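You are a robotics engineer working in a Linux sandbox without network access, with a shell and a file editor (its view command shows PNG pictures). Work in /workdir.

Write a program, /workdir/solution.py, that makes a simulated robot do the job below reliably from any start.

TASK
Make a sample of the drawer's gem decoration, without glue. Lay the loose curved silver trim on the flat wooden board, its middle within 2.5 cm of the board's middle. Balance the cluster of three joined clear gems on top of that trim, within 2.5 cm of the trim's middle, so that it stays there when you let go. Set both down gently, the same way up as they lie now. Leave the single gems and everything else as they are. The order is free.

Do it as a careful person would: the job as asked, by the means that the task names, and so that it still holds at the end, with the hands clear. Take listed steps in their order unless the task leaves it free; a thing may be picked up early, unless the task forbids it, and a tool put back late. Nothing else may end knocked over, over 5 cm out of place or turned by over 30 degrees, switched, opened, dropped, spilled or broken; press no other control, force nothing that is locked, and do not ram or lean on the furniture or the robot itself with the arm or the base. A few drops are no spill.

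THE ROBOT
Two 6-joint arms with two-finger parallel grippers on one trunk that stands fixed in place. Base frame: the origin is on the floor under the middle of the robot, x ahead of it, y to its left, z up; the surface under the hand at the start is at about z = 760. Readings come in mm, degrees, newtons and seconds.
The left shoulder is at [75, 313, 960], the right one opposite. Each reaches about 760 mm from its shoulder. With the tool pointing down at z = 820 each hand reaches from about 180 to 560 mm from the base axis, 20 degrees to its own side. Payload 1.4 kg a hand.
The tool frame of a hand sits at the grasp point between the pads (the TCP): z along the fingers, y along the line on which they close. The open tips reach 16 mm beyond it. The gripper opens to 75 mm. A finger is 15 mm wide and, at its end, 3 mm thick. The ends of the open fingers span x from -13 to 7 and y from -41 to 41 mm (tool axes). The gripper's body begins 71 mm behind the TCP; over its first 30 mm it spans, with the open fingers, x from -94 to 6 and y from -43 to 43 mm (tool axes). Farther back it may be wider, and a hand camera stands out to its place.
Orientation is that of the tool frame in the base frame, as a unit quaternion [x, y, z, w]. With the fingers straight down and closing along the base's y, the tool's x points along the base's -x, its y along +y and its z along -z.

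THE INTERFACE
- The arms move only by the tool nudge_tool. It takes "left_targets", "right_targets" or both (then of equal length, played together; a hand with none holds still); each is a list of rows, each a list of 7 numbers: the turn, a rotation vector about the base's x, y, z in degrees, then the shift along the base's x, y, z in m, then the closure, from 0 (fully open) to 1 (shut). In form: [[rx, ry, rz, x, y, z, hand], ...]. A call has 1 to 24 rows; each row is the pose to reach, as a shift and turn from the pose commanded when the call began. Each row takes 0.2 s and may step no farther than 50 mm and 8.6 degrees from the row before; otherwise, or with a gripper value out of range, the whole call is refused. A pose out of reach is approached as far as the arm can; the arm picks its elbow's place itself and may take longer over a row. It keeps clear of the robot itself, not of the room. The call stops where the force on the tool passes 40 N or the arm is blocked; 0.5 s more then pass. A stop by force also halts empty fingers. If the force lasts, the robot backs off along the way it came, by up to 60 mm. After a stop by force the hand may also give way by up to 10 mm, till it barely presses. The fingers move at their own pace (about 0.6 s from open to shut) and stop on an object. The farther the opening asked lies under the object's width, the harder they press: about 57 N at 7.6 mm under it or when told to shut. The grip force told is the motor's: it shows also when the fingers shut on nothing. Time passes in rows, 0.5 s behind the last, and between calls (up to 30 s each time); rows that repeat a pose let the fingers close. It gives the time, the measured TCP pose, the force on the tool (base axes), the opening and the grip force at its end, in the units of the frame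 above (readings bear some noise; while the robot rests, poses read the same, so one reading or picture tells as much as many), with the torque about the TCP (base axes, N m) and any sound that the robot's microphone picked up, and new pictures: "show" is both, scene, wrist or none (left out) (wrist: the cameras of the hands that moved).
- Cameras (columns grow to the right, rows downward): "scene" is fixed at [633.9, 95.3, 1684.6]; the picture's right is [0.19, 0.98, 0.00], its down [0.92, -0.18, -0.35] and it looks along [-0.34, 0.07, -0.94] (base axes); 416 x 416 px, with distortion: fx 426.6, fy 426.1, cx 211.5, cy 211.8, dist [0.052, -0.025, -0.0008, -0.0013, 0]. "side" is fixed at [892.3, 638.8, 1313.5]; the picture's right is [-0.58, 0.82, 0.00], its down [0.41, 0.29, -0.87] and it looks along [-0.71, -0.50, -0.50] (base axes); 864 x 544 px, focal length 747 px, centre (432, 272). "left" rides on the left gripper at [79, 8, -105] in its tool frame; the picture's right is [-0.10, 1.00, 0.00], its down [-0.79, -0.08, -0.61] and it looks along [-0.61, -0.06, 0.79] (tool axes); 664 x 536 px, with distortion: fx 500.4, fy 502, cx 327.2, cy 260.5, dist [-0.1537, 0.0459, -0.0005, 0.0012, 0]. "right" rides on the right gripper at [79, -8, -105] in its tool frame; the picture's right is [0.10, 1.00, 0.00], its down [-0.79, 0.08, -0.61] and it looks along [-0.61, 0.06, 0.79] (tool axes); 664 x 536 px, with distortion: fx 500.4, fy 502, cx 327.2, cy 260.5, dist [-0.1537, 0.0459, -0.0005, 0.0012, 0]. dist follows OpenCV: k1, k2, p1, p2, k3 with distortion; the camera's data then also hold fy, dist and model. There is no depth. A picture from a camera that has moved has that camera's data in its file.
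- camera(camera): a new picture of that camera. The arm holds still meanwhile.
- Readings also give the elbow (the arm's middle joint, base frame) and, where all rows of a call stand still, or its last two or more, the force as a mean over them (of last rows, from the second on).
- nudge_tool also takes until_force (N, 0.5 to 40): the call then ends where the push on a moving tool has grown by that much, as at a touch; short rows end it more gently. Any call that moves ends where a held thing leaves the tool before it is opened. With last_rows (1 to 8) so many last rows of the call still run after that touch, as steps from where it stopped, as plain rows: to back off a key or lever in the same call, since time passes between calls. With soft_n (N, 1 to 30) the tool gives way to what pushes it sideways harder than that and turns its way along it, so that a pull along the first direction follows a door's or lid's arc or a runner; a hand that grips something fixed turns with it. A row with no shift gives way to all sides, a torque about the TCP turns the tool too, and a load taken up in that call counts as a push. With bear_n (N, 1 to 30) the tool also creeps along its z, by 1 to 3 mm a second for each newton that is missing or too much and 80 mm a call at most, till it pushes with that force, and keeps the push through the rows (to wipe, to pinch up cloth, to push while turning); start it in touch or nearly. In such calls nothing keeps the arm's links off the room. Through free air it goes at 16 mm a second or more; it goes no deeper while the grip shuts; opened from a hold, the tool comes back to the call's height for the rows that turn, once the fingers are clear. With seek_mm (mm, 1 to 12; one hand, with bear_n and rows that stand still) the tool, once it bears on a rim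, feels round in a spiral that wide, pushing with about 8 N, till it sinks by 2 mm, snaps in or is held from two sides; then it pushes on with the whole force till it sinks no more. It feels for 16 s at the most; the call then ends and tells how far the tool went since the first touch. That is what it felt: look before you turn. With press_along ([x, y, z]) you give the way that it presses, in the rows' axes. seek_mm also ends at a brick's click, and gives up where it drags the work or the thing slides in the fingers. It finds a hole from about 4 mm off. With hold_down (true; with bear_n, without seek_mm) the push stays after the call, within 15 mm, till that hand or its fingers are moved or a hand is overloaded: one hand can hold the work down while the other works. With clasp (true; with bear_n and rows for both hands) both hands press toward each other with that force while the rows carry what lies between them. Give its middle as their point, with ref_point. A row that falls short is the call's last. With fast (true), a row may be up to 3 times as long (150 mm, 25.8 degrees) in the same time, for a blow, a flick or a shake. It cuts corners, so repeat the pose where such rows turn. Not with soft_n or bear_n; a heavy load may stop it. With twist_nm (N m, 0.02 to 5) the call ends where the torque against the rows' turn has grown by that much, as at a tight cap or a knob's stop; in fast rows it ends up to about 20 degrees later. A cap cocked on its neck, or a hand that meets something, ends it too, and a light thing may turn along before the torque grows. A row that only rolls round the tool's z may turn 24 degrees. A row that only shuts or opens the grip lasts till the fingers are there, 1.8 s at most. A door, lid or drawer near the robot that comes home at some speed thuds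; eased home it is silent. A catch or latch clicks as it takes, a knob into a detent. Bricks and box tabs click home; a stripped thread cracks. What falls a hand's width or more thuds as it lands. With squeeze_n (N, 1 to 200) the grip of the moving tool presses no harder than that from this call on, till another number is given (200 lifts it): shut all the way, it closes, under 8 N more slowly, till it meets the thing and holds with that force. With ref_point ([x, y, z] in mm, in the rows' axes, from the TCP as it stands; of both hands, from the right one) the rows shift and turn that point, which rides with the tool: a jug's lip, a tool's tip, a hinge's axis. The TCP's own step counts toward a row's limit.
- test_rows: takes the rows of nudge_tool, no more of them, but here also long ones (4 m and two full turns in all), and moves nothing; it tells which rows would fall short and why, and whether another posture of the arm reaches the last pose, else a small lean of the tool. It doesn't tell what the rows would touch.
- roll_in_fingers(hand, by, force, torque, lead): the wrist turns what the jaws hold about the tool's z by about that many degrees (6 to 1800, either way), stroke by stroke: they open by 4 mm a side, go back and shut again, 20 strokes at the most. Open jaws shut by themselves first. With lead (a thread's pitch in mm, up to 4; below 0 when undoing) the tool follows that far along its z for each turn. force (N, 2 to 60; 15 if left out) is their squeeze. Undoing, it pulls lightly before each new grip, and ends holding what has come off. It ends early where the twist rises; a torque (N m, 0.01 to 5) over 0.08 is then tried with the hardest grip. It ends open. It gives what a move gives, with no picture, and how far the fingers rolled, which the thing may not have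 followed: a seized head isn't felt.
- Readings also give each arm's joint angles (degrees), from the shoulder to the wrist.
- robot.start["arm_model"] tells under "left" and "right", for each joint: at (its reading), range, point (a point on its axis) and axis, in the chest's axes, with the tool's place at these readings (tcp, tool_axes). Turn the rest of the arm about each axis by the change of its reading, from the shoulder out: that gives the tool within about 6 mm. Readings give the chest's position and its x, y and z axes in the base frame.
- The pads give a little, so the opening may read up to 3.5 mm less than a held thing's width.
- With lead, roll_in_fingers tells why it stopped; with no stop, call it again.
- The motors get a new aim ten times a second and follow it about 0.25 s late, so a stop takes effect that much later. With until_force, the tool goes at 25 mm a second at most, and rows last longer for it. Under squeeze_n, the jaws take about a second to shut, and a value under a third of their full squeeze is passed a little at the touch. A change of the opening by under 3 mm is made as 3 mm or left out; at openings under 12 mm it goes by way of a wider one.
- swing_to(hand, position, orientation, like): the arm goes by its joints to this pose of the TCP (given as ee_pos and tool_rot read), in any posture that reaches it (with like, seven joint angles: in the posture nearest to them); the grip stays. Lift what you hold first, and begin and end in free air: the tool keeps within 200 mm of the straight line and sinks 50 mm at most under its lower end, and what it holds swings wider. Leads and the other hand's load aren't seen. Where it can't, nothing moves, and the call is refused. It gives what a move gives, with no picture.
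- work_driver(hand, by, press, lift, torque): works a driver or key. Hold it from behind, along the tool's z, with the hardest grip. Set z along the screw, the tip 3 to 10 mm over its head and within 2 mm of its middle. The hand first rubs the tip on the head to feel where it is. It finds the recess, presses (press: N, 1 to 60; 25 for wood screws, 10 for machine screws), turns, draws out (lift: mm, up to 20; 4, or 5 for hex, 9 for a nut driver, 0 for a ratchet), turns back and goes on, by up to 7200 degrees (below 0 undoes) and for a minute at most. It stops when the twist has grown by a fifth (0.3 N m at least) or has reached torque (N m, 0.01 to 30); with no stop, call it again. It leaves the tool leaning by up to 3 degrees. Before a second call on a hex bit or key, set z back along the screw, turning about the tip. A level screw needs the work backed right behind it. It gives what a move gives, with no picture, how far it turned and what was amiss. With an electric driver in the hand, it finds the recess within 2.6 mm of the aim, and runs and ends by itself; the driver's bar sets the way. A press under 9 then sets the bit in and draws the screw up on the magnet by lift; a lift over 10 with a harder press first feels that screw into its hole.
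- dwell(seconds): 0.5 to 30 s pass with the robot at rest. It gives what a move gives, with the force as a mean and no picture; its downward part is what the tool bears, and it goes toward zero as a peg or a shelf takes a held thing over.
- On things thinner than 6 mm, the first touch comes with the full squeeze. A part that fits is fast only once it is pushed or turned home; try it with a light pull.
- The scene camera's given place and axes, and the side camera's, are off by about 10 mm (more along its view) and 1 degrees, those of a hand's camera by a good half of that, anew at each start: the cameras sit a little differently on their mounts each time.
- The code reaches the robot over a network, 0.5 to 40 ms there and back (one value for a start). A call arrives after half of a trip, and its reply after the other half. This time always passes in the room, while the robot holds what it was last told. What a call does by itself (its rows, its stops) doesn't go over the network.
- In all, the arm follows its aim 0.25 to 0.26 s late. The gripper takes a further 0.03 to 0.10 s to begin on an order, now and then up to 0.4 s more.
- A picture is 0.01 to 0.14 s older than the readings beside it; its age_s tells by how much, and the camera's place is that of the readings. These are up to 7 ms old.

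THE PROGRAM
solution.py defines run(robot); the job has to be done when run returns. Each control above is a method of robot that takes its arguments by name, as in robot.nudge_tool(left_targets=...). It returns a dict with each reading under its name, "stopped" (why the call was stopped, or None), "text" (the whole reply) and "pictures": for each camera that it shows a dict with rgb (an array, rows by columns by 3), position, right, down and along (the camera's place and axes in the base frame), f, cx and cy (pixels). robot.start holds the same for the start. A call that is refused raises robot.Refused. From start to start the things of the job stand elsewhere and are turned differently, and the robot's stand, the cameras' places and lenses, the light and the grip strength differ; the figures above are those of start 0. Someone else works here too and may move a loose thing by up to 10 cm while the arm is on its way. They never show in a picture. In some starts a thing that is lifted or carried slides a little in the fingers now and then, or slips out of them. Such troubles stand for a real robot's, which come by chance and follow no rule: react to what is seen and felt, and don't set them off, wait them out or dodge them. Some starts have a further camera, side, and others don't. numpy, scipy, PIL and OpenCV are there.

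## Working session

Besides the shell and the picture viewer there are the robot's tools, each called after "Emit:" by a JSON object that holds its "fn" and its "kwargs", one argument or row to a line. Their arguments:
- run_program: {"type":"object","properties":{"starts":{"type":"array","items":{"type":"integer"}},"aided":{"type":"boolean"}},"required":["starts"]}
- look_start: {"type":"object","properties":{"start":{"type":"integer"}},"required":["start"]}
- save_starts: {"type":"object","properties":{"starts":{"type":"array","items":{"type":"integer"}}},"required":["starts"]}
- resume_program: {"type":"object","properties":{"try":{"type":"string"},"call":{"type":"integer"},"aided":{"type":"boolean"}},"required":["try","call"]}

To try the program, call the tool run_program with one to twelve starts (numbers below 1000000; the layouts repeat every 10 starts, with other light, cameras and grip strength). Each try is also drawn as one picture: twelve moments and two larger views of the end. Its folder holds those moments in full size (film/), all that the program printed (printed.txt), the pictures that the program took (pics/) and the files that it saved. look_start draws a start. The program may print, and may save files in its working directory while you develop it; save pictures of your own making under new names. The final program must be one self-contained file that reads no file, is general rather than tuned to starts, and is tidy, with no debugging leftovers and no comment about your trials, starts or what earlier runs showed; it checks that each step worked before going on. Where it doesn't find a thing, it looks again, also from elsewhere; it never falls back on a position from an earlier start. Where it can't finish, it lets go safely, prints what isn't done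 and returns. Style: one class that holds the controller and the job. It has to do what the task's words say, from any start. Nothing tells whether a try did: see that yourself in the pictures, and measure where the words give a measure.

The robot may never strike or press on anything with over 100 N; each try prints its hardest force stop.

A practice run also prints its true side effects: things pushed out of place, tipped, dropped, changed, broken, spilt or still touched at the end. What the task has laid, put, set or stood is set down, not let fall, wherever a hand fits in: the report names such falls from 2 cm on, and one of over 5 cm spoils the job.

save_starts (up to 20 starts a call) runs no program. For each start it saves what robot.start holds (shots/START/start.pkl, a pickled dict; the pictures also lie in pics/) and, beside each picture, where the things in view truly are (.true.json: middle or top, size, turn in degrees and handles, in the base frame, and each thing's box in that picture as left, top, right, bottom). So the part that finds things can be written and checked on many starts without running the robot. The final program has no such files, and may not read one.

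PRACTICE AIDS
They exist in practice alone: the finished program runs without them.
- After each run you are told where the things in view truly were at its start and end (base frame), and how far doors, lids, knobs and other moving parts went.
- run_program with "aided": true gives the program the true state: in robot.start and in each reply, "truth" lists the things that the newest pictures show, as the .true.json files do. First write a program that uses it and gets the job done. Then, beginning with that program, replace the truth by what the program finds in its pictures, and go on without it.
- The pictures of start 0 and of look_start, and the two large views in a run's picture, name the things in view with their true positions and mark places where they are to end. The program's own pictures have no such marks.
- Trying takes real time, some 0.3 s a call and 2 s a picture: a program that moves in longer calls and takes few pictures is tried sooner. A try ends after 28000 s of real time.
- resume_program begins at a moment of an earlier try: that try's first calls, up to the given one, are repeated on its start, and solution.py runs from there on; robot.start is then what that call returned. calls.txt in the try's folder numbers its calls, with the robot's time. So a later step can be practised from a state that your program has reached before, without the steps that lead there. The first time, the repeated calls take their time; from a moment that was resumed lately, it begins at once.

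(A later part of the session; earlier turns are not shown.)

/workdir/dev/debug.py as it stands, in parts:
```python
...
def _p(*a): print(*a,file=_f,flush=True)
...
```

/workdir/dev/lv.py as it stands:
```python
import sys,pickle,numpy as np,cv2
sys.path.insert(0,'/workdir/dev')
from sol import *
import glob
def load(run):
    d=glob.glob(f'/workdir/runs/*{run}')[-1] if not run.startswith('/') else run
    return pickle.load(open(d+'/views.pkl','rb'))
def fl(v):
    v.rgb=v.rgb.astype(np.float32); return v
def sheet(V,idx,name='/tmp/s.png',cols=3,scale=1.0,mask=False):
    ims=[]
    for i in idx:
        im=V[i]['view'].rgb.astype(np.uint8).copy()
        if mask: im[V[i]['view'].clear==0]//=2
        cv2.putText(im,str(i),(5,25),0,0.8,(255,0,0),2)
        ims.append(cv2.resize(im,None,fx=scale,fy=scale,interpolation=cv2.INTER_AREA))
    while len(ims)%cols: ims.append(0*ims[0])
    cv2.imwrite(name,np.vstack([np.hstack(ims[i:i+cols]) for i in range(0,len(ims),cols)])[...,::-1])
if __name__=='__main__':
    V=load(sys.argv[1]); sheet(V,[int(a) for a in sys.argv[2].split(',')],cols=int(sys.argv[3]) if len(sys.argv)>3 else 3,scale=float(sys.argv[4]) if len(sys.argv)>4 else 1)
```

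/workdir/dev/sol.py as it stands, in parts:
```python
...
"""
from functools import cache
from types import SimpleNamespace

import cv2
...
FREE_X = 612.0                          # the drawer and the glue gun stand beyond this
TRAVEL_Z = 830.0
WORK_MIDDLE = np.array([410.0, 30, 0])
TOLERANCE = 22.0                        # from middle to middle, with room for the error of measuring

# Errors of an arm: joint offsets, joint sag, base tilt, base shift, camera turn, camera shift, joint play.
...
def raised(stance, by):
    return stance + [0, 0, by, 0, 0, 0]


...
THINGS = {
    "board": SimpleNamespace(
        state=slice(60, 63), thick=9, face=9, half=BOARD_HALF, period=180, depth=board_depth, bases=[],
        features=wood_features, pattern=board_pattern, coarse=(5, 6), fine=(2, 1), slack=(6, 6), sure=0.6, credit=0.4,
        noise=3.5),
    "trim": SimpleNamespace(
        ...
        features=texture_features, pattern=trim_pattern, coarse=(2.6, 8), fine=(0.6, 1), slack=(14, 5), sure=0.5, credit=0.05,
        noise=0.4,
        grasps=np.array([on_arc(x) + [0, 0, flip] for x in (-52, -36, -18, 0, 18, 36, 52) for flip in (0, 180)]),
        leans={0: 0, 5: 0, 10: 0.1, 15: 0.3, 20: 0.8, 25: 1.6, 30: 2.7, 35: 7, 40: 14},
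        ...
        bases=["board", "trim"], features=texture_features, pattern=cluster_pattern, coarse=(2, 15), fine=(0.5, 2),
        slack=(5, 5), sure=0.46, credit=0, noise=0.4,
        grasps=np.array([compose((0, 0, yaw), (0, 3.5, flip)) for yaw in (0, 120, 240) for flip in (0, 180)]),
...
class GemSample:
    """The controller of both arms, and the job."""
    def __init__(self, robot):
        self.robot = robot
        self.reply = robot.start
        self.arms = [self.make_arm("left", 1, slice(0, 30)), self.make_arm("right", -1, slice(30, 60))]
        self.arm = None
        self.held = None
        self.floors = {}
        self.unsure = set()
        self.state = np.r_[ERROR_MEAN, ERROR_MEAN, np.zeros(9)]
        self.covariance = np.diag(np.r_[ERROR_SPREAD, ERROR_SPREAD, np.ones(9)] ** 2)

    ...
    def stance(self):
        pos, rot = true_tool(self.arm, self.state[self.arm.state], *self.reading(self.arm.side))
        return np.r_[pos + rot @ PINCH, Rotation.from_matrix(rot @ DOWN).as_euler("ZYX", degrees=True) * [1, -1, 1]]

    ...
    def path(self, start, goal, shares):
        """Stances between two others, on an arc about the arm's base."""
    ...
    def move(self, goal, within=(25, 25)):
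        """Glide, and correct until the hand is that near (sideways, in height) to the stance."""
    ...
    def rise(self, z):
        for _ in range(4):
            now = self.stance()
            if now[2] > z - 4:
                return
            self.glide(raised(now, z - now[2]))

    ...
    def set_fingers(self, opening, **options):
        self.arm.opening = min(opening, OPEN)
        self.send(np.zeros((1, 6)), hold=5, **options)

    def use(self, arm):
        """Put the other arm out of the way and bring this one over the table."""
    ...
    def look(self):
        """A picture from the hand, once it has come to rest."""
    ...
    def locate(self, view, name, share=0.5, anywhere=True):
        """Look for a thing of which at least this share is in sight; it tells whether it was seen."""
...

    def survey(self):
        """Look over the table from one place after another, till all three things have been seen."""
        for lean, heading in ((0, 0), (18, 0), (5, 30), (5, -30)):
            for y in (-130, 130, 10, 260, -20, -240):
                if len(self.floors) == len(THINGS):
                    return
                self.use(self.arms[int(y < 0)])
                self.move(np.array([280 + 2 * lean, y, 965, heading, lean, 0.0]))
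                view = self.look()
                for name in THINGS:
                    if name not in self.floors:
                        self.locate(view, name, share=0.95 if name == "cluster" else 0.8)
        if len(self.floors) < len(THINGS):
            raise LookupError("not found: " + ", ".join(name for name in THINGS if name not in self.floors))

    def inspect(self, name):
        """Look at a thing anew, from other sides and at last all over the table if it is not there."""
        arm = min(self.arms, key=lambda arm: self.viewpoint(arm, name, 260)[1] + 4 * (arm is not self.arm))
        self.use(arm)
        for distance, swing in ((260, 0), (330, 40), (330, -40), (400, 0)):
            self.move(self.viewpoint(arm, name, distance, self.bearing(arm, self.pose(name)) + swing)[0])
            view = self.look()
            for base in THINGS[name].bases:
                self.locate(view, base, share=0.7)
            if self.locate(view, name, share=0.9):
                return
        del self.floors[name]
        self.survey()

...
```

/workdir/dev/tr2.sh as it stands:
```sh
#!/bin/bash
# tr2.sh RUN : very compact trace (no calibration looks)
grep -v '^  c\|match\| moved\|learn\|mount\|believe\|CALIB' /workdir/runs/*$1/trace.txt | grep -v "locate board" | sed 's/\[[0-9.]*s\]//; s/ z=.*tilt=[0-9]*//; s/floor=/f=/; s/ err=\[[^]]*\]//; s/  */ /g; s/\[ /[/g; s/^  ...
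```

```bash
cd /workdir && for r in 61 51; do grep -E "LOOK|match board fine|moved goal|CALIB|locate board T" runs/014_start$r/trace.txt | awk '/moved/{g=$0; sub(/.*goal=/,"",g); sub(/ off.*/,"",g); next} /LOOK/{printf "\n%s %s",$2,g;next} /match/{sub(/.*->/,""); printf " |%s",$0; next} /CALIB/{print ""; exit} {printf " FOUND"}' | sed 's/  */ /g' | cut -c1-150 | head -22; done; dev/tr2.sh 014_start53 | sed -n '8,60p'
```

```text
0 [ 280. -130. 965. 0. 0. 0.] | [310. 195. 60.] q=0.64 share=0.10
1 [280. 130. 965. 0. 0. 0.] | [300. 215. 64.] q=1.02 share=0.74
2 [280. 10. 965. 0. 0. 0.] | [301.8 209.2 64. ] q=1.03 share=0.33
3 [280. 260. 965. 0. 0. 0.] | [291.3 211.6 64. ] q=1.04 share=0.77
4 [280. -20. 965. 0. 0. 0.] | [300.8 201.8 64. ] q=1.02 share=0.59
5 [ 280. -240. 965. 0. 0. 0.] | [190. 340. 12.] q=0.00 share=0.00
6 [ 316. -130. 965. 0. 18. 0.] | [210. 115. 42.] q=0.00 share=0.00
7 [316. 130. 965. 0. 18. 0.] | [300. 220. 60.] q=0.84 share=0.10
8 [316. 10. 965. 0. 18. 0.] | [220. 105. 90.] q=0.00 share=0.00
9 [316. 260. 965. 0. 18. 0.] | [288.3 216. 60. ] q=0.41 share=0.10
10 [316. -20. 965. 0. 18. 0.] | [257.4 215.5 154. ] q=0.94 share=0.11
11 [ 316. -240. 965. 0. 18. 0.] | [ 195. -215. 36.] q=0.00 share=0.00
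12 [ 290. -130. 965. 30. 5. 0.] | [307.3 204.3 61. ] q=0.98 share=0.76
13 [290. 130. 965. 30. 5. 0.] | [300.8 216.8 65. ] q=1.03 share=0.72
14 [290. 10. 965. 30. 5. 0.] | [300.8 216.8 65. ] q=0.94 share=0.89 FOUND
15 [307.4 319.6 902.9 -89. 10. 0. ] | [291. 214.8 65. ] q=0.99 share=0.99 | [289. 212.6 65. ] q=1.02 share=0.98 FOUND
16 [269.1 253.6 930. -51.2 -10. 0. ] | [296.2 208.1 64.9] q=1.03 share=0.91 | [296.2 208.1 65. ] q=1.03 share=0.91 FOUND
17 [202.1 253.3 902.9 -21.3 10. 0. ] | [292.1 207.3 64.4] q=1.04 share=0.87 | [292.1 207.2 65. ] q=1.04 share=0.87 FOUND
18 [230.1 200.6 924.9 13.5 -5. 0. ] | [296.6 206.8 64.3] q=1.02 share=0.94 | [296.6 206.8 65. ] q=1.02 share=0.94 FOUND
19 [213.4 127.6 893.5 48.5 15. 0. ] | [304.1 207.7 64.1] q=0.91 share=1.00 | [305.1 207.5 65. ] q=0.91 share=1.00 FOUND | [293.9 201.3 64.8] q=1.04 sh

0 [ 280. -130. 965. 0. 0. 0.] | [238.2 175.8 156. ] q=0.25 share=0.10
1 [280. 130. 965. 0. 0. 0.] | [300. 215. 65.] q=1.01 share=0.70
2 [280. 10. 965. 0. 0. 0.] | [300. 210. 64.] q=1.02 share=0.32
3 [280. 260. 965. 0. 0. 0.] | [294. 212.6 65. ] q=1.02 share=0.75
4 [280. -20. 965. 0. 0. 0.] | [300.8 201.8 64. ] q=0.99 share=0.53
5 [ 280. -240. 965. 0. 0. 0.] | [220. 145. 66.] q=0.00 share=0.00
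6 [ 316. -130. 965. 0. 18. 0.] | [ 190. -140. 36.] q=0.00 share=0.00
7 [316. 130. 965. 0. 18. 0.] | [280. 275. 155.] q=0.47 share=0.10
8 [316. 10. 965. 0. 18. 0.] | [225. 40. 48.] q=0.00 share=0.00
9 [316. 260. 965. 0. 18. 0.] | [295. 210. 66.] q=0.41 share=0.10
10 [316. -20. 965. 0. 18. 0.] | [269. 143.3 60. ] q=0.54 share=0.10
11 [ 316. -240. 965. 0. 18. 0.] | [ 220. -260. 132.] q=0.00 share=0.00
12 [ 290. -130. 965. 30. 5. 0.] | [313.8 198.4 55. ] q=0.92 share=0.65
13 [290. 130. 965. 30. 5. 0.] | [301.8 219.2 66. ] q=1.02 share=0.71
14 [290. 10. 965. 30. 5. 0.] | [297.4 214. 65. ] q=0.96 share=0.82 FOUND
15 [304.4 315.6 902.6 -89.9 10. 0. ] | [290.2 212.9 65. ] q=1.02 share=0.99 | [291.5 212.2 65. ] q=1.02 share=0.99 FOUND
16 [267. 253.4 929.3 -51.1 -10. 0. ] | [297.1 210.2 64.5] q=1.04 share=0.89 | [295.8 210.9 65. ] q=1.03 share=0.90 FOUND
17 [201.5 252.8 902.6 -21.2 10. 0. ] | [291.8 210.2 64.9] q=1.04 share=0.86 | [291.2 208.9 65. ] q=1.04 share=0.87 FOUND
18 [230.3 201.1 924.3 13.8 -5. 0. ] | [293.8 209.2 64.9] q=1.04 share=0.94 | [293.8 209.2 65. ] q=1.04 share=0.94 FOUND
19 [214. 129.1 893.2 48.8 15. 0. ] | [303.6 211.3 64.9] q=0.90 share=1.00 | [304.6 211.1 65. ] q=0.90 share=1.00 FOUND | [295.3 201.6 64.5] q=1.03 sha
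PICKED True w=27.4 
L9 | inhand grasp=[0. 0. 0.] [381. , 275.6, 87. ]), 798.0, 1)
 touched off=[0.9 0.5 0.1 -0.1 0.1 0. ] 
PUT 
L10 | trim True pose=[377.2 276.9 88. ] f=769.0 REL=[-0.4 -0.2 0.7] 
PLAN cluster right grasp=[0. 3.5 0. ] lean=0.0 spot=[350. -120. 49.] 
L16 | trim True pose=[384.1 278.2 88. ] f=769.0 REL=[-0.4 -0.2 0.7] 
PLAN cluster right grasp=[0. 3.5 0. ] lean=0.0 spot=[350. -120. 48.3] 
L17 | on trim False  | cluster True pose=[451.5 -70.6 46.4] f=760.0 REL=[0.3 -0.1 0. ] 
L18 | on trim False  | cluster True pose=[451. -68.9 46.5] f=760.0 REL=[1.7 -1.2 0. ] 
 touched off=[1.4 1.7 0.3 -0. 0.5 -0.1] 
PICKED True w=35.5 
 touched off=[0.1 0.4 -1.1 0.1 -0.3 0.1] 
PUT 
L19 | trim False pose=[384.2 278.3 88.1] f=769.0 REL=[-0.4 -0.2 0.7]  | on trim False  | cluster True pose=[346.7 -125.6 55.7] f=760.0 REL=[1.6 0.4 -2.8] 
PLAN cluster left grasp=[0. 3.5 0. ] lean=0.0 spot=None 
L20 | on trim False  | cluster True pose=[346. -126.4 56.9] f=760.0 REL=[2.5 1.3 -1.5] 
L21 | on trim False  | cluster False pose=[346. -126.4 56.9] f=760.0 REL=[17.1 -73.2 -1.5] 
 !! pick RuntimeError('the cluster is not where it was seen')
L22 | trim False pose=[384.4 278.4 88.1] f=769.0 REL=[-0.4 -0.2 0.7]  | on trim False  | cluster True pose=[357.5 -201.3 60. ] f=760.0 REL=[3.6 1.3 1.6] 
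PLAN cluster right grasp=[0. 3.5 0. ] lean=0.0 spot=[350. -120. 60.] 
L23 | on trim False  | cluster True pose=[357.5 -201.3 58.9] f=760.0 REL=[3.6 1.3 0.5] 
L24 | on trim False  | cluster True pose=[357.5 -200.7 58.1] f=760.0 REL=[3.7 0.7 -0.4] 
 touched off=[-1.2 0.3 -1.2 -0.1 -0.3 0.2] 
PICKED True w=35.5 
 touched off=[-1.4 -0.5 0.3 -0.1 -0.2 0.2] 
PUT 
L25 | trim False pose=[384.4 278.4 88.2] f=769.0 REL=[-0.4 -0.2 0.7]  | on trim False  | cluster True pose=[346.4 -122.5 58. ] f=760.0 REL=[3.2 1.5 0.6] 
PLAN cluster left grasp=[0. 3.5 0. ] lean=0.0 spot=None 
L26 | on trim False  | cluster True pose=[346.1 -123. 58. ] f=760.0 REL=[3.5 2. 0.6] 
L27 | on trim False  | cluster True pose=[346. -123.1 58. ] f=760.0 REL=[3.5 2.2 0.6] 
 touched off=[-0.1 -0.5 -1.9 -0.2 0.1 -0.1] 
PICKED True w=35.9 
L28 | inhand grasp=[-4.2 2.7 4. ] [413.1, 197.8, 198. ]), 811.0, 1)
L29 | inhand grasp=[-4.2 2.7 4. ] [376.8, 280.6, 205. ]), 812.0, 1) | trim True pose=[384.5 278.8 88.1] f=769.0 REL=[-0.1 -0.3 0.7] 
 touched off=[-0.7 -1. 0.5 0.2 -0.2 0.3] 
PUT 
L30 | trim False pose=[384.6 278.8 88.1] f=769.0 REL=[-0.4 2.7 -0.3]  | on trim False  | cluster False pose=[382.4 278. 88.4] f=793.0 REL=[8.6 -2.3 1. ] 
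L31 | trim True pose=[385.3 278.9 88.1] f=769.0 REL=[-0.2 2. -0.3]  | on trim True  | cluster True pose=[389.8 279.4 86.4] f=793.0 REL=[1.2 -0.1 -1. ]  |cpu 123.76878469
```

```bash
cd /workdir && dev/tr2.sh 014_start52 | head -12; grep -n -A28 "PICKED True w=2" runs/014_start52/trace.txt | cut -c1-190 | grep -v match; python3 - <<'E'
import sys; sys.path.insert(0,'/workdir/dev')
from lv import *
V=load('014_start52')
for i in range(7,12): print(i,V[i]['truth']['trim'],V[i]['stance'].round(1))
sheet(V,[8,9,10],cols=3,scale=.7)
E
```

```text
L0 | trim True pose=[515.6 -79.2 -3. ] f=760.0  | on trim False  | cluster False pose=[0. 0. 0.] f=None 
L1 | on trim False  | cluster False pose=[0. 0. 0.] f=None 
L2 | on trim False  | cluster True pose=[428. 18. -22.] f=760.0 REL=[6. -3.7 1. ] 
PLAN trim left grasp=[-18. 1.1 -7.1] lean=30.0 spot=None 
PLAN trim left grasp=[-18. 1.1 -7.1] lean=30.0 spot=None 
L8 | trim True pose=[502.4 -66.2 -4. ] f=760.0 REL=[-12.7 0.4 -4.1] 
L9 | trim True pose=[503.1 -65.2 -4. ] f=760.0 REL=[-11.9 1.4 -4.1] 
PICKED True w=26.7 
L10 | inhand grasp=[-18. 1.1 -7.1] [416.8, 155. , -2. ]), 801.0, 1)
 touched off=[1.4 -0.6 0.5 0. 0.3 0.1] 
PUT 
161:PICKED True w=26.7 [10.3s]
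162-  c37 t=138.5 l rows=4 d=[ 0.1  0.3 22.9] st=[480.9 -56.7 773.9 -11.5  28.    1.3] w=26.7 g=21.0 F=[-0.1, 0.7, -3.3] q3=64.9 
163-  c38 t=140.1 l rows=4 d=[ 0.1  0.2 18. ] st=[481.9 -58.1 794.1 -11.5  28.2   1.2] w=26.7 g=20.6 F=[1.8, -0.8, -2.6] q3=63.0 
164-  c39 t=145.1 l rows=21 d=[-86.8 219.   -4.9] st=[399.1 159.5 801.2 -12.7  30.4  -0.5] w=26.7 g=20.7 F=[1.9, -2.5, -1.2] q3=131.5 
165-  c40 t=146.5 l rows=3 d=[-2.8  1.6 -8.2] st=[397.6 160.7 798.2 -13.   30.7  -0.3] w=26.7 g=20.4 F=[1.3, -1.0, 1.1] q3=132.6 
166- moved goal=[396.3 161.2 792.9 -13.1  30.    0. ] off=[ 1.3 -0.5  5.3  0.1  0.7 -0.3] 
167-  c41 t=147.8 l rows=1 d=[0. 0. 0.] st=[397.5 160.7 798.2 -13.   30.7  -0.3] w=26.7 g=20.5 F=[1.0, -0.5, 0.3] q3=132.6 
168-LOOK 10 
169- inhand grasp=[-18.    1.1  -7.1] truth=(array([416.8, 155. ,  -2. ]), 801.0, 1) stance=[397.5 160.7 798.2 -13.   30.7  -0.3] 
171-   learn board n=4 noise=0.2 unmoved=True 
172- locate board True pose=[414.7 164.3  -5.8] floor=760.0 err=[11.7  0.3  0.2] z=764.0 tilt=0 
173-  c42 t=149.6 l rows=3 d=[ -1.6   1.2 -13.3] st=[395.5 161.3 784.3 -13.3  29.9  -0.1] w=26.7 g=20.8 F=[-2.4, 1.3, 1.4] q3=133.2 
174- moved goal=[396.3 161.3 784.9 -13.   30.    0. ] off=[-0.7 -0.1 -0.6 -0.3 -0.1 -0.1] 
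175-  c43 t=151.0 l rows=3 d=[ 0.7  0.  -2.5] st=[396.1 161.  783.2 -13.   30.   -0.1] w=26.7 g=20.8 F=[-0.4, -0.7, 2.0] q3=133.2 
176-  c44 t=152.4 l rows=3 d=[ 0.2  0.3 -2.5] st=[395.9 162.  780.4 -13.   29.8   0.2] w=26.7 g=20.4 F=[-0.8, 0.3, 2.4] q3=133.2 
177-  c45 t=153.3 l rows=1 d=[ 0.   0.  -2.5] st=[396.8 161.5 778.9 -12.9  30.    0.1] w=26.7 g=20.8 F=[0.6, -0.1, 2.1] q3=133.2 
178-  c46 t=154.3 l rows=1 d=[ 0.   0.  -2.5] st=[397.  160.8 778.5 -12.9  30.    0.1] w=26.7 g=20.6 F=[-1.3, 1.1, 4.8] q3=133.2 
179-  c47 t=155.2 l rows=1 d=[ 0.   0.  -2.5] st=[397.3 160.9 778.3 -12.9  30.1   0.1] w=26.7 g=20.7 F=[-2.1, -0.2, 6.2] q3=133.2 
180-  c48 t=156.1 l rows=1 d=[ 0.   0.  -2.5] st=[397.6 161.1 778.2 -12.9  30.1   0.1] w=26.7 g=21.0 F=[-2.0, 0.6, 9.3] q3=133.3 
181-  c49 t=157.5 l rows=1 d=[0.  0.  3.5] st=[397.7 160.7 778.4 -13.   30.3   0.1] w=26.7 g=26.7 F=[-3.0, 1.4, 4.7] q3=133.2 
182- touched goal=[396.3 161.3 777.9 -13.   30.    0. ] off=[ 1.4 -0.6  0.5  0.   0.3  0.1] 
183-  c50 t=158.4 l rows=1 d=[0. 0. 3.] st=[397.8 160.9 778.5 -13.   30.3   0.1] w=26.7 g=25.6 F=[-2.7, 1.1, 2.7] q3=133.2 
184-  c51 t=159.4 l rows=1 d=[0. 0. 3.] st=[397.9 161.1 778.6 -13.   30.3   0.1] w=26.7 g=26.5 F=[-2.6, 0.9, -0.1] q3=133.2 
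185-  c52 t=160.3 l rows=1 d=[0. 0. 3.] st=[397.7 161.  779.1 -12.9  30.    0.1] w=26.7 g=27.0 F=[-1.2, -0.1, -1.7] q3=132.9 
186-   believe trim 
187-  c53 t=162.4 l rows=1 d=[0. 0. 0.] st=[396.5 162.1 778.6 -13.1  29.6   0.4] w=74.9 g=0.0 F=[-0.2, -0.1, -1.7] q3=132.9 
188-  c54 t=164.4 l rows=6 d=[ 0.3  0.3 51.2] st=[393.9 163.8 825.5 -13.1  29.    0.5] w=74.9 g=0.0 F=[0.3, -0.2, -4.1] q3=129.1 
189-  c55 t=165.8 l rows=3 d=[0.  0.  4.5] st=[393.8 164.  829.8 -13.1  29.    0.5] w=74.9 g=0.0 F=[0.9, -0.8, -1.8] q3=128.6 
7 (array([503., -67.,   0.]), 772.0, 0) [ 3.151e+02  8.930e+01  8.946e+02  4.930e+01  1.400e+01 -7.000e-01]
8 (array([503., -67.,   0.]), 772.0, 0) [ 4.57e+02 -6.55e+01  8.51e+02 -9.30e+00  2.12e+01  3.00e-01]
9 (array([503., -67.,   0.]), 772.0, 0) [ 4.861e+02 -6.410e+01  8.073e+02 -1.120e+01  3.040e+01  2.000e-01]
10 (array([416.75570352, 155.00426421,  -2.        ]), 801.0, 1) [ 3.975e+02  1.607e+02  7.982e+02 -1.300e+01  3.070e+01 -3.000e-01]
11 (array([415.75570352, 156.00426421,  -2.        ]), 781.0, 0) [ 3.875e+02  1.733e+02  9.144e+02 -2.120e+01 -8.500e+00  3.000e-01]
```

View /tmp/s.png

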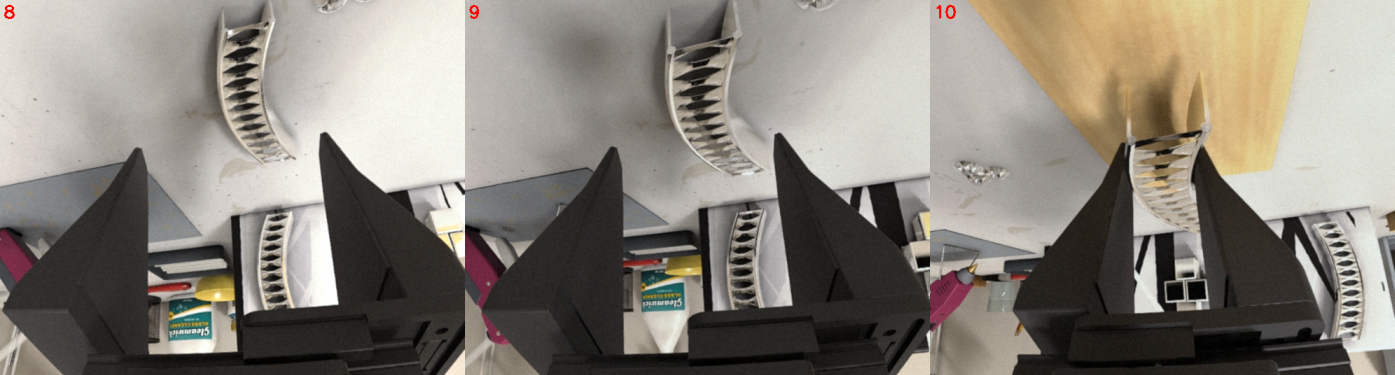

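```bash
cd /workdir; python3 - <<'E'
s=open('dev/sol.py').read()
def rep(a,b,n=1):
    global s
    assert s.count(a)==n,(a,s.count(a)); s=s.replace(a,b)
def between(a,b,new):
    global s
    i=s.index(a); j=s.index(b,i); s=s[:i]+new+s[j:]
between("    def survey","    def inspect",'''    def survey(self):
        """Look over the table from one place after another, till all three things have been seen."""
        for _ in OUTLOOKS:
            missing = [name for name in THINGS if name not in self.floors]
            if not missing:
                return
            outlook = next(self.outlooks)
            self.use(self.arms[int(outlook[1] < 0)])
            self.move(outlook)
            view = self.look()
            for name in missing:
                self.locate(view, name, share=THINGS[name].first_sight)
        if len(self.floors) < len(THINGS):
            raise LookupError("not found: " + ", ".join(name for name in THINGS if name not in self.floors))

''')
rep("TRAVEL_Z = 830.0\n","""TRAVEL_Z = 830.0
OUTLOOKS = [np.array([280 + 2 * lean, y, 965, heading, lean, 0.0])
            for ys in ((-130, 130, 10), (260, -20, -240)) for lean, heading in ((0, 0), (-12, 0), (5, 30), (5, -30), (18, 0)) for y in ys]
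""")
rep("from functools import cache\n","from functools import cache\nfrom itertools import cycle\n")
rep("        self.unsure = set()\n","        self.unsure = set()\n        self.outlooks = cycle(OUTLOOKS)\n")
rep("        noise=3.5),","        noise=3.5, first_sight=0.68),")
rep("        noise=0.4,\n","        noise=0.4, first_sight=0.8,\n")
rep("credit=0, noise=0.4,","credit=0, noise=0.4, first_sight=0.95,")
open('dev/sol.py','w').write(s)
E
cat > dev/fake.py <<'E'

# ---------------- faked troubles (dev only) ----------------
_LAY={346:0,294:1,403:2,375:3,491:4,283:5,382:6,290:7,367:8,333:9}
_SCEN={0:'trim_belief',7:'board_belief',6:'drop_cluster_table',9:'drop_trim',8:'cluster_off',5:'trim_off',2:'drop_cluster_board'}
_done=set()
def _sc():
    if 'lay' not in _T: _T['lay']=_LAY.get(int(_T['trial board']['centre'][0]))
    return _SCEN.get(_T['lay'])
def _once(tag):
    if _sc()==tag and tag not in _done:
        _done.add(tag); _p('  !! FAKE',tag); print('FAKE',tag); return True
_put=GemSample.put
def put(self):
    h=self.held
    if h.name=='cluster' and h.spot is None and _once('trim_belief'): self.state[63:65]+=[40,-50]
    if h.name=='trim' and _once('board_belief'): self.state[60:62]+=[70,30]
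    if h.name=='trim' and _once('trim_off'):
        THINGS['trim'].seat=(30,-16)
        try: return _put(self)
        finally: THINGS['trim'].seat=(0,-6)
    if h.name=='cluster' and h.spot is None and _once('cluster_off'):
        THINGS['cluster'].seat=(30,4)
        try: return _put(self)
        finally: THINGS['cluster'].seat=(0,1)
    return _put(self)
GemSample.put=put
_carry=GemSample.carry
def carry(self,goal):
    h=self.held
    def drop(share,z):
        self.rise(z); way=self.path(self.stance(),goal,np.array([share]))[0]; self.move(raised(way,z-way[2]),(8,6))
        self.set_fingers(50); raise RuntimeError('faked slip')
    if h.name=='trim' and _once('drop_trim'): drop(.62,783+h.height)
    if h.name=='cluster' and _once('drop_cluster_table'): drop(.5,783+h.height)
    if h.name=='cluster' and _once('drop_cluster_board'): drop(.72,808+h.height)
    return _carry(self,goal)
GemSample.carry=carry
E
cat dev/sol.py dev/debug.py dev/fake.py > solution.py; python3 -c "import solution" ; rm -f trace.txt
```

```text
(no output)
```

Emit:
{"fn": "run_program", "kwargs": {
  "starts": [60,57,56,59,48,55,52],
  "aided": true
}}

```text
start 60: the program ran to its end; ended at 391 s after 168 calls; force stops 0; side effects: none; picture: runs/015_start60/film.png
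truly, at the start (base frame, mm): silver trim middle [518.0, 146.0, 772.0], turned -90.0 degrees; trial board middle [346.0, 73.0, 764.0], turned -102.0 degrees; gem cluster middle [385.0, -109.0, 763.0], turned 135.0 degrees; clear gem middle [578.0, 413.0, 767.0], turned -137.0 degrees; clear gem middle [599.0, 397.0, 767.0], turned -8.0 degrees; glue gun switch middle [655.0, -302.0, 887.0], slid to 0.0 (shut 0.0, open 10.0); clear gem middle [586.0, 438.0, 767.0], turned 154.0 degrees; white dish middle [605.0, 425.0, 773.0], turned -90.0 degrees; clear gem middle [607.0, 421.0, 767.0], turned -133.0 degrees; clear gem middle [614.0, 443.0, 767.0], turned -67.0 degrees; hot glue gun middle [655.0, -328.0, 832.0], turned 90.0 degrees; clear gem middle [635.0, 427.0, 767.0], turned -128.0 degrees; glue stick middle [655.0, -352.0, 893.0], turned -90.0 degrees; silicone mat middle [655.0, -300.0, 761.0], turned -90.0 degrees
truly, at the end (base frame, mm): silver trim middle [344.0, 66.0, 781.0], turned -18.0 degrees; trial board middle [346.0, 73.0, 764.0], turned -102.0 degrees; gem cluster middle [349.0, 67.0, 796.0], turned -164.0 degrees; hot glue gun cord middle [496.0, -669.0, 771.0]
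truly, parts that move: glue gun switch slides from 0 (shut) to 10 (open) mm: 0 at the start, 0 to 0 on the way, 0 at the end; glue gun trigger slides from 0 (shut) to 14 (open) mm: -0 at the start, -0 to -0 on the way, -0 at the end
FAKE trim_belief
Trouble: the trim is not where it was seen; looking again.
Trouble: the hand does not get to where it is sent; looking again.
Done: the trim lies on the board.
Done: the cluster lies on the trim.

start 57: the program ran to its end; ended at 329 s after 132 calls; force stops 0; side effects: none; picture: runs/015_start57/film.png
truly, at the start (base frame, mm): silver trim middle [436.0, 126.0, 772.0], turned -90.0 degrees; trial board middle [290.0, 100.0, 764.0], turned -90.0 degrees; gem cluster middle [269.0, -46.0, 763.0], turned 2.0 degrees; clear gem middle [528.0, 413.0, 767.0], turned -137.0 degrees; clear gem middle [549.0, 397.0, 767.0], turned -8.0 degrees; clear gem middle [536.0, 438.0, 767.0], turned 154.0 degrees; clear gem middle [557.0, 421.0, 767.0], turned -133.0 degrees; white dish middle [555.0, 425.0, 773.0], turned -90.0 degrees; clear gem middle [564.0, 443.0, 767.0], turned -67.0 degrees
truly, at the end (base frame, mm): silver trim middle [292.0, 97.0, 781.0], turned 177.0 degrees; trial board middle [290.0, 100.0, 764.0], turned -90.0 degrees; gem cluster middle [282.0, 95.0, 796.0], turned -32.0 degrees; hot glue gun cord middle [446.0, -669.0, 771.0]; glue stick middle [605.0, -352.0, 893.0], turned -90.0 degrees; glue gun switch middle [605.0, -302.0, 887.0], slid to 0.0 (shut 0.0, open 10.0); hot glue gun middle [605.0, -328.0, 832.0], turned 90.0 degrees; glue gun trigger middle [605.0, -330.0, 808.0], slid to -0.0 (shut 0.0, open 14.0); clear gem middle [528.0, 413.0, 767.0], turned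 -137.0 degrees; clear gem middle [549.0, 397.0, 767.0], turned -8.0 degrees
truly, parts that move: glue gun trigger slides from 0 (shut) to 14 (open) mm: -0 at the start, -0 to -0 on the way, -0 at the end; glue gun switch slides from 0 (shut) to 10 (open) mm: 0 at the start, 0 to 0 on the way, 0 at the end
FAKE board_belief
Trouble: the board is not where it was seen; looking again.
Done: the trim lies on the board.
Done: the cluster lies on the trim.

start 56: the program ran to its end; ended at 375 s after 137 calls; force stops 0; side effects: none; picture: runs/015_start56/film.png
truly, at the start (base frame, mm): silver trim middle [520.0, -49.0, 772.0], turned -90.0 degrees; trial board middle [382.0, 122.0, 764.0], turned 105.0 degrees; gem cluster middle [421.0, -100.0, 763.0], turned -175.0 degrees; hot glue gun middle [705.0, -378.0, 832.0], turned 90.0 degrees; silicone mat middle [705.0, -350.0, 761.0], turned -90.0 degrees
truly, at the end (base frame, mm): silver trim middle [381.0, 122.0, 781.0], turned 14.0 degrees; trial board middle [382.0, 122.0, 764.0], turned 105.0 degrees; gem cluster middle [391.0, 123.0, 796.0], turned 107.0 degrees
FAKE drop_cluster_table
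Trouble: faked slip; looking again.
Done: the trim lies on the board.
Done: the cluster lies on the trim.

start 59: the program ran to its end; ended at 454 s after 177 calls; force stops 0; side effects: none; picture: runs/015_start59/film.png
truly, at the start (base frame, mm): silver trim middle [519.0, 124.0, 772.0], turned -90.0 degrees; trial board middle [333.0, 70.0, 764.0], turned 81.0 degrees; gem cluster middle [471.0, -95.0, 763.0], turned 100.0 degrees; clear gem middle [578.0, 413.0, 767.0], turned -137.0 degrees; clear gem middle [599.0, 397.0, 767.0], turned -8.0 degrees; clear gem middle [607.0, 421.0, 767.0], turned -133.0 degrees; white dish middle [605.0, 425.0, 773.0], turned -90.0 degrees; clear gem middle [614.0, 443.0, 767.0], turned -67.0 degrees; clear gem middle [635.0, 427.0, 767.0], turned -128.0 degrees
truly, at the end (base frame, mm): silver trim middle [335.0, 68.0, 781.0], turned 165.0 degrees; trial board middle [333.0, 70.0, 764.0], turned 81.0 degrees; gem cluster middle [330.0, 72.0, 796.0], turned 137.0 degrees; white dish middle [605.0, 425.0, 773.0], turned -90.0 degrees; glue stick middle [655.0, -352.0, 893.0], turned -90.0 degrees
FAKE drop_trim
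Trouble: faked slip; looking again.
Trouble: there is nothing to touch where it was seen; looking again.
Done: the trim lies on the board.
Done: the cluster lies on the trim.

start 48: the program ran to its end; ended at 338 s after 141 calls; force stops 0; side effects: none; picture: runs/015_start48/film.png
truly, at the start (base frame, mm): silver trim middle [497.0, -34.0, 772.0], turned -90.0 degrees; trial board middle [367.0, 131.0, 764.0], turned -91.0 degrees; gem cluster middle [308.0, -173.0, 763.0], turned -98.0 degrees; glue gun switch middle [655.0, -302.0, 887.0], slid to 0.0 (shut 0.0, open 10.0); glue stick middle [655.0, -352.0, 893.0], turned -90.0 degrees; hot glue gun middle [655.0, -328.0, 832.0], turned 90.0 degrees; glue gun trigger middle [655.0, -330.0, 808.0], slid to -0.0 (shut 0.0, open 14.0)
truly, at the end (base frame, mm): silver trim middle [368.0, 130.0, 781.0], turned -4.0 degrees; trial board middle [367.0, 131.0, 764.0], turned -91.0 degrees; gem cluster middle [377.0, 127.0, 796.0], turned 54.0 degrees; clear gem middle [578.0, 413.0, 767.0], turned -137.0 degrees; clear gem middle [586.0, 438.0, 767.0], turned 154.0 degrees; glue gun switch middle [655.0, -302.0, 887.0], slid to 0.0 (shut 0.0, open 10.0); clear gem middle [599.0, 397.0, 767.0], turned -8.0 degrees; white dish middle [605.0, 425.0, 773.0], turned -90.0 degrees; clear gem middle [607.0, 421.0, 767.0], turned -133.0 degrees; glue stick middle [655.0, -352.0, 893.0], turned -90.0 degrees; clear gem middle [614.0, 443.0, 767.0], turned -67.0 degrees; hot glue gun middle [655.0, -328.0, 832.0], turned 90.0 degrees
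truly, parts that move: glue gun switch slides from 0 (shut) to 10 (open) mm: 0 at the start, 0 to 0 on the way, 0 at the end; glue gun trigger slides from 0 (shut) to 14 (open) mm: -0 at the start, -0 to -0 on the way, -0 at the end
FAKE cluster_off
Trouble: the trim has moved out of this arm's reach; looking again.
Done: the trim lies on the board.
Done: the cluster lies on the trim.

start 55: the program ran to its end; ended at 444 s after 153 calls; force stops 0; side effects: none; picture: runs/015_start55/film.png
truly, at the start (base frame, mm): silver trim middle [451.0, 78.0, 772.0], turned -90.0 degrees; trial board middle [283.0, 131.0, 764.0], turned 78.0 degrees; gem cluster middle [373.0, -145.0, 763.0], turned 18.0 degrees; hot glue gun middle [605.0, -328.0, 832.0], turned 90.0 degrees; silicone mat middle [605.0, -300.0, 761.0], turned -90.0 degrees; clear gem middle [528.0, 413.0, 767.0], turned -137.0 degrees; clear gem middle [549.0, 397.0, 767.0], turned -8.0 degrees; clear gem middle [536.0, 438.0, 767.0], turned 154.0 degrees; clear gem middle [557.0, 421.0, 767.0], turned -133.0 degrees; white dish middle [555.0, 425.0, 773.0], turned -90.0 degrees; glue stick middle [752.0, -220.0, 769.0], turned 1.0 degrees; clear gem middle [564.0, 443.0, 767.0], turned -67.0 degrees; clear gem middle [585.0, 427.0, 767.0], turned -128.0 degrees; glue stick middle [766.0, -224.0, 769.0], turned 1.0 degrees
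truly, at the end (base frame, mm): silver trim middle [282.0, 132.0, 781.0], turned -16.0 degrees; trial board middle [283.0, 131.0, 764.0], turned 78.0 degrees; gem cluster middle [288.0, 129.0, 796.0], turned 59.0 degrees; clear gem middle [528.0, 413.0, 767.0], turned -137.0 degrees; clear gem middle [536.0, 438.0, 767.0], turned 154.0 degrees; clear gem middle [549.0, 397.0, 767.0], turned -8.0 degrees; white dish middle [555.0, 425.0, 773.0], turned -90.0 degrees; clear gem middle [557.0, 421.0, 767.0], turned -133.0 degrees; clear gem middle [564.0, 443.0, 767.0], turned -67.0 degrees; hot glue gun middle [605.0, -328.0, 832.0], turned 90.0 degrees; clear gem middle [585.0, 427.0, 767.0], turned -128.0 degrees; silicone mat middle [605.0, -300.0, 761.0], turned -90.0 degrees
truly, parts that move: glue gun trigger slides from 0 (shut) to 14 (open) mm: -0 at the start, -0 to -0 on the way, -0 at the end
FAKE trim_off
Done: the trim lies on the board.
Done: the cluster lies on the trim.

start 52: the program ran to its end; ended at 774 s after 231 calls; force stops 0; side effects: none; picture: runs/015_start52/film.png
truly, at the start (base frame, mm): silver trim middle [503.0, -60.0, 772.0], turned -90.0 degrees; trial board middle [403.0, 164.0, 764.0], turned -6.0 degrees; gem cluster middle [437.0, 3.0, 763.0], turned -83.0 degrees; glue stick middle [655.0, -352.0, 893.0], turned -90.0 degrees; hot glue gun middle [655.0, -328.0, 832.0], turned 90.0 degrees; clear gem middle [599.0, 397.0, 767.0], turned -8.0 degrees; silicone mat middle [655.0, -300.0, 761.0], turned -90.0 degrees
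truly, at the end (base frame, mm): silver trim middle [405.0, 165.0, 781.0], turned -96.0 degrees; trial board middle [403.0, 164.0, 764.0], turned -6.0 degrees; gem cluster middle [417.0, 118.0, 772.0], turned 19.0 degrees; hot glue gun cord middle [496.0, -669.0, 771.0]; glue stick middle [655.0, -352.0, 893.0], turned -90.0 degrees
truly, parts that move: glue gun trigger slides from 0 (shut) to 14 (open) mm: -0 at the start, -0 to -0 on the way, -0 at the end; glue gun switch slides from 0 (shut) to 10 (open) mm: 0 at the start, 0 to 0 on the way, 0 at the end
Trouble: the trim is not where it was seen; looking again.
FAKE drop_cluster_board
Trouble: faked slip; looking again.
Giving up: not found: cluster.
Done: the trim lies on the board.
Not done: the cluster is not in its place on the trim.
```

```bash
cd /workdir && dev/tr2.sh 015_start52 170 | head -24; grep -E "LOOK|match cluster" runs/015_start52/trace.txt | awk '/LOOK/{printf "\n%s",$2;next}{sub(/ *match cluster /,""); printf " |%s",$0}' | sed 's/  */ /g' | sed -n '17,27p' | cut -c1-250; python3 dev/lv.py 015_start52 17,18,19,20,21,22 3 0.7
```

```text
L0 | trim True pose=[515.6 -79.8 -3. ] f=760.0  | on trim False  | cluster False pose=[0. 0. 0.] f=None 
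L1 | on trim False  | cluster False pose=[0. 0. 0.] f=None 
L2 | on trim False  | cluster True pose=[427.2 17.3 -23. ] f=760.0 REL=[4.8 -1.1 0. ] 
PLAN trim left grasp=[-18. 1.1 -7.1] lean=30.0 spot=None 
PLAN trim left grasp=[-18. 1.1 -7.1] lean=30.0 spot=None 
L8 | trim True pose=[503. -66.4 -4. ] f=760.0 REL=[-11.8 0.4 -4.1] 
L9 | trim False pose=[503. -66.4 -4. ] f=760.0 REL=[-77.4 -40.7 -1.1] 
 !! pick RuntimeError('the trim is not where it was seen')
L10 | trim False pose=[503. -66.4 -4. ] f=760.0 REL=[-77.4 -40.7 -1.1] 
L11 | trim True pose=[583. -30. -3.] f=760.0 REL=[0.6 -0.3 -0.1] 
PLAN trim left grasp=[-18. 1.1 -7.1] lean=30.0 spot=None 
L12 | trim True pose=[582.8 -29. -2.9] f=760.0 REL=[0.1 0.3 -0.1] 
L13 | trim True pose=[582.2 -29.5 -4.4] f=760.0 REL=[-0.1 -0.2 -1.6] 
PICKED True w=26.4 
L14 | inhand grasp=[-18. 1.1 -7.1] [406.1, 156.1, -7. ]), 803.0, 0)
 touched off=[-0.5 -0. -3.8 -0. -0.1 0.1] 
PUT 
L15 | trim True pose=[414.6 158.6 -5.8] f=769.0 REL=[-0.7 0. -0.1] 
PLAN cluster left grasp=[3. -1.8 240. ] lean=0.0 spot=None 
L16 | on trim False  | cluster True pose=[451.9 2. -22.9] f=760.0 REL=[-2. -0.1 -0.2] 
L17 | on trim False  | cluster True pose=[452. 3.3 -24.2] f=760.0 REL=[-0.8 -0.6 -1.4] 
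 touched off=[-0.2 0.8 1. -360.1 0. 0.2] 
PICKED True w=35.6 
15
16 |fine fl=760 -> [452. 2. -22.9] q=0.62 share=1.00 |any fl=760 -> [451.9 1.8 90. ] q=0.54 share=1.00 |fine fl=760 -> [451.9 1.8 98. ] q=0.62 share=1.00
17 |fine fl=760 -> [452.4 4.5 -24.9] q=0.58 share=1.00 |any fl=760 -> [451.9 4. 90. ] q=0.49 share=1.00 |fine fl=760 -> [452.4 4.5 96. ] q=0.58 share=1.00
18 |fine fl=769 -> [ 425.8 119.5 -288.8] q=0.37 share=1.00 |any fl=769 -> [474. 150. 15.] q=0.39 share=0.97 |fine fl=769 -> [474.5 150.1 17. ] q=0.42 share=0.97 |fine fl=793 -> [460.9 152.3 17. ] q=0.40 share=0.95
19 |fine fl=769 -> [ 425.5 118.6 -284.8] q=0.37 share=1.00 |any fl=769 -> [534. 18. 75.] q=-0.00 share=0.10 |fine fl=760 -> [545.7 13.3 73. ] q=-0.00 share=0.10
20 |fine fl=769 -> [ 427. 122.3 -282.8] q=0.40 share=1.00 |any fl=769 -> [426. 122. 75.] q=0.35 share=1.00 |fine fl=769 -> [426.6 122.4 77. ] q=0.40 share=1.00
21 |fine fl=769 -> [ 426.2 121. -282.8] q=0.38 share=1.00 |any fl=769 -> [426. 120. 75.] q=0.33 share=1.00 |fine fl=769 -> [426.2 121. 77. ] q=0.38 share=1.00
22 |any fl=760 -> [426. 174. 75.] q=0.59 share=0.36
23 |any fl=760 -> [260. 344. 75.] q=0.41 share=0.83 |fine fl=760 -> [260.4 345.4 73. ] q=0.39 share=0.78
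24 |any fl=760 -> [430. 114. 90.] q=0.49 share=0.42 |fine fl=769 -> [421.9 112.9 96. ] q=0.54 share=0.40
25 |any fl=760 -> [324. 122. 45.] q=0.40 share=1.00
```

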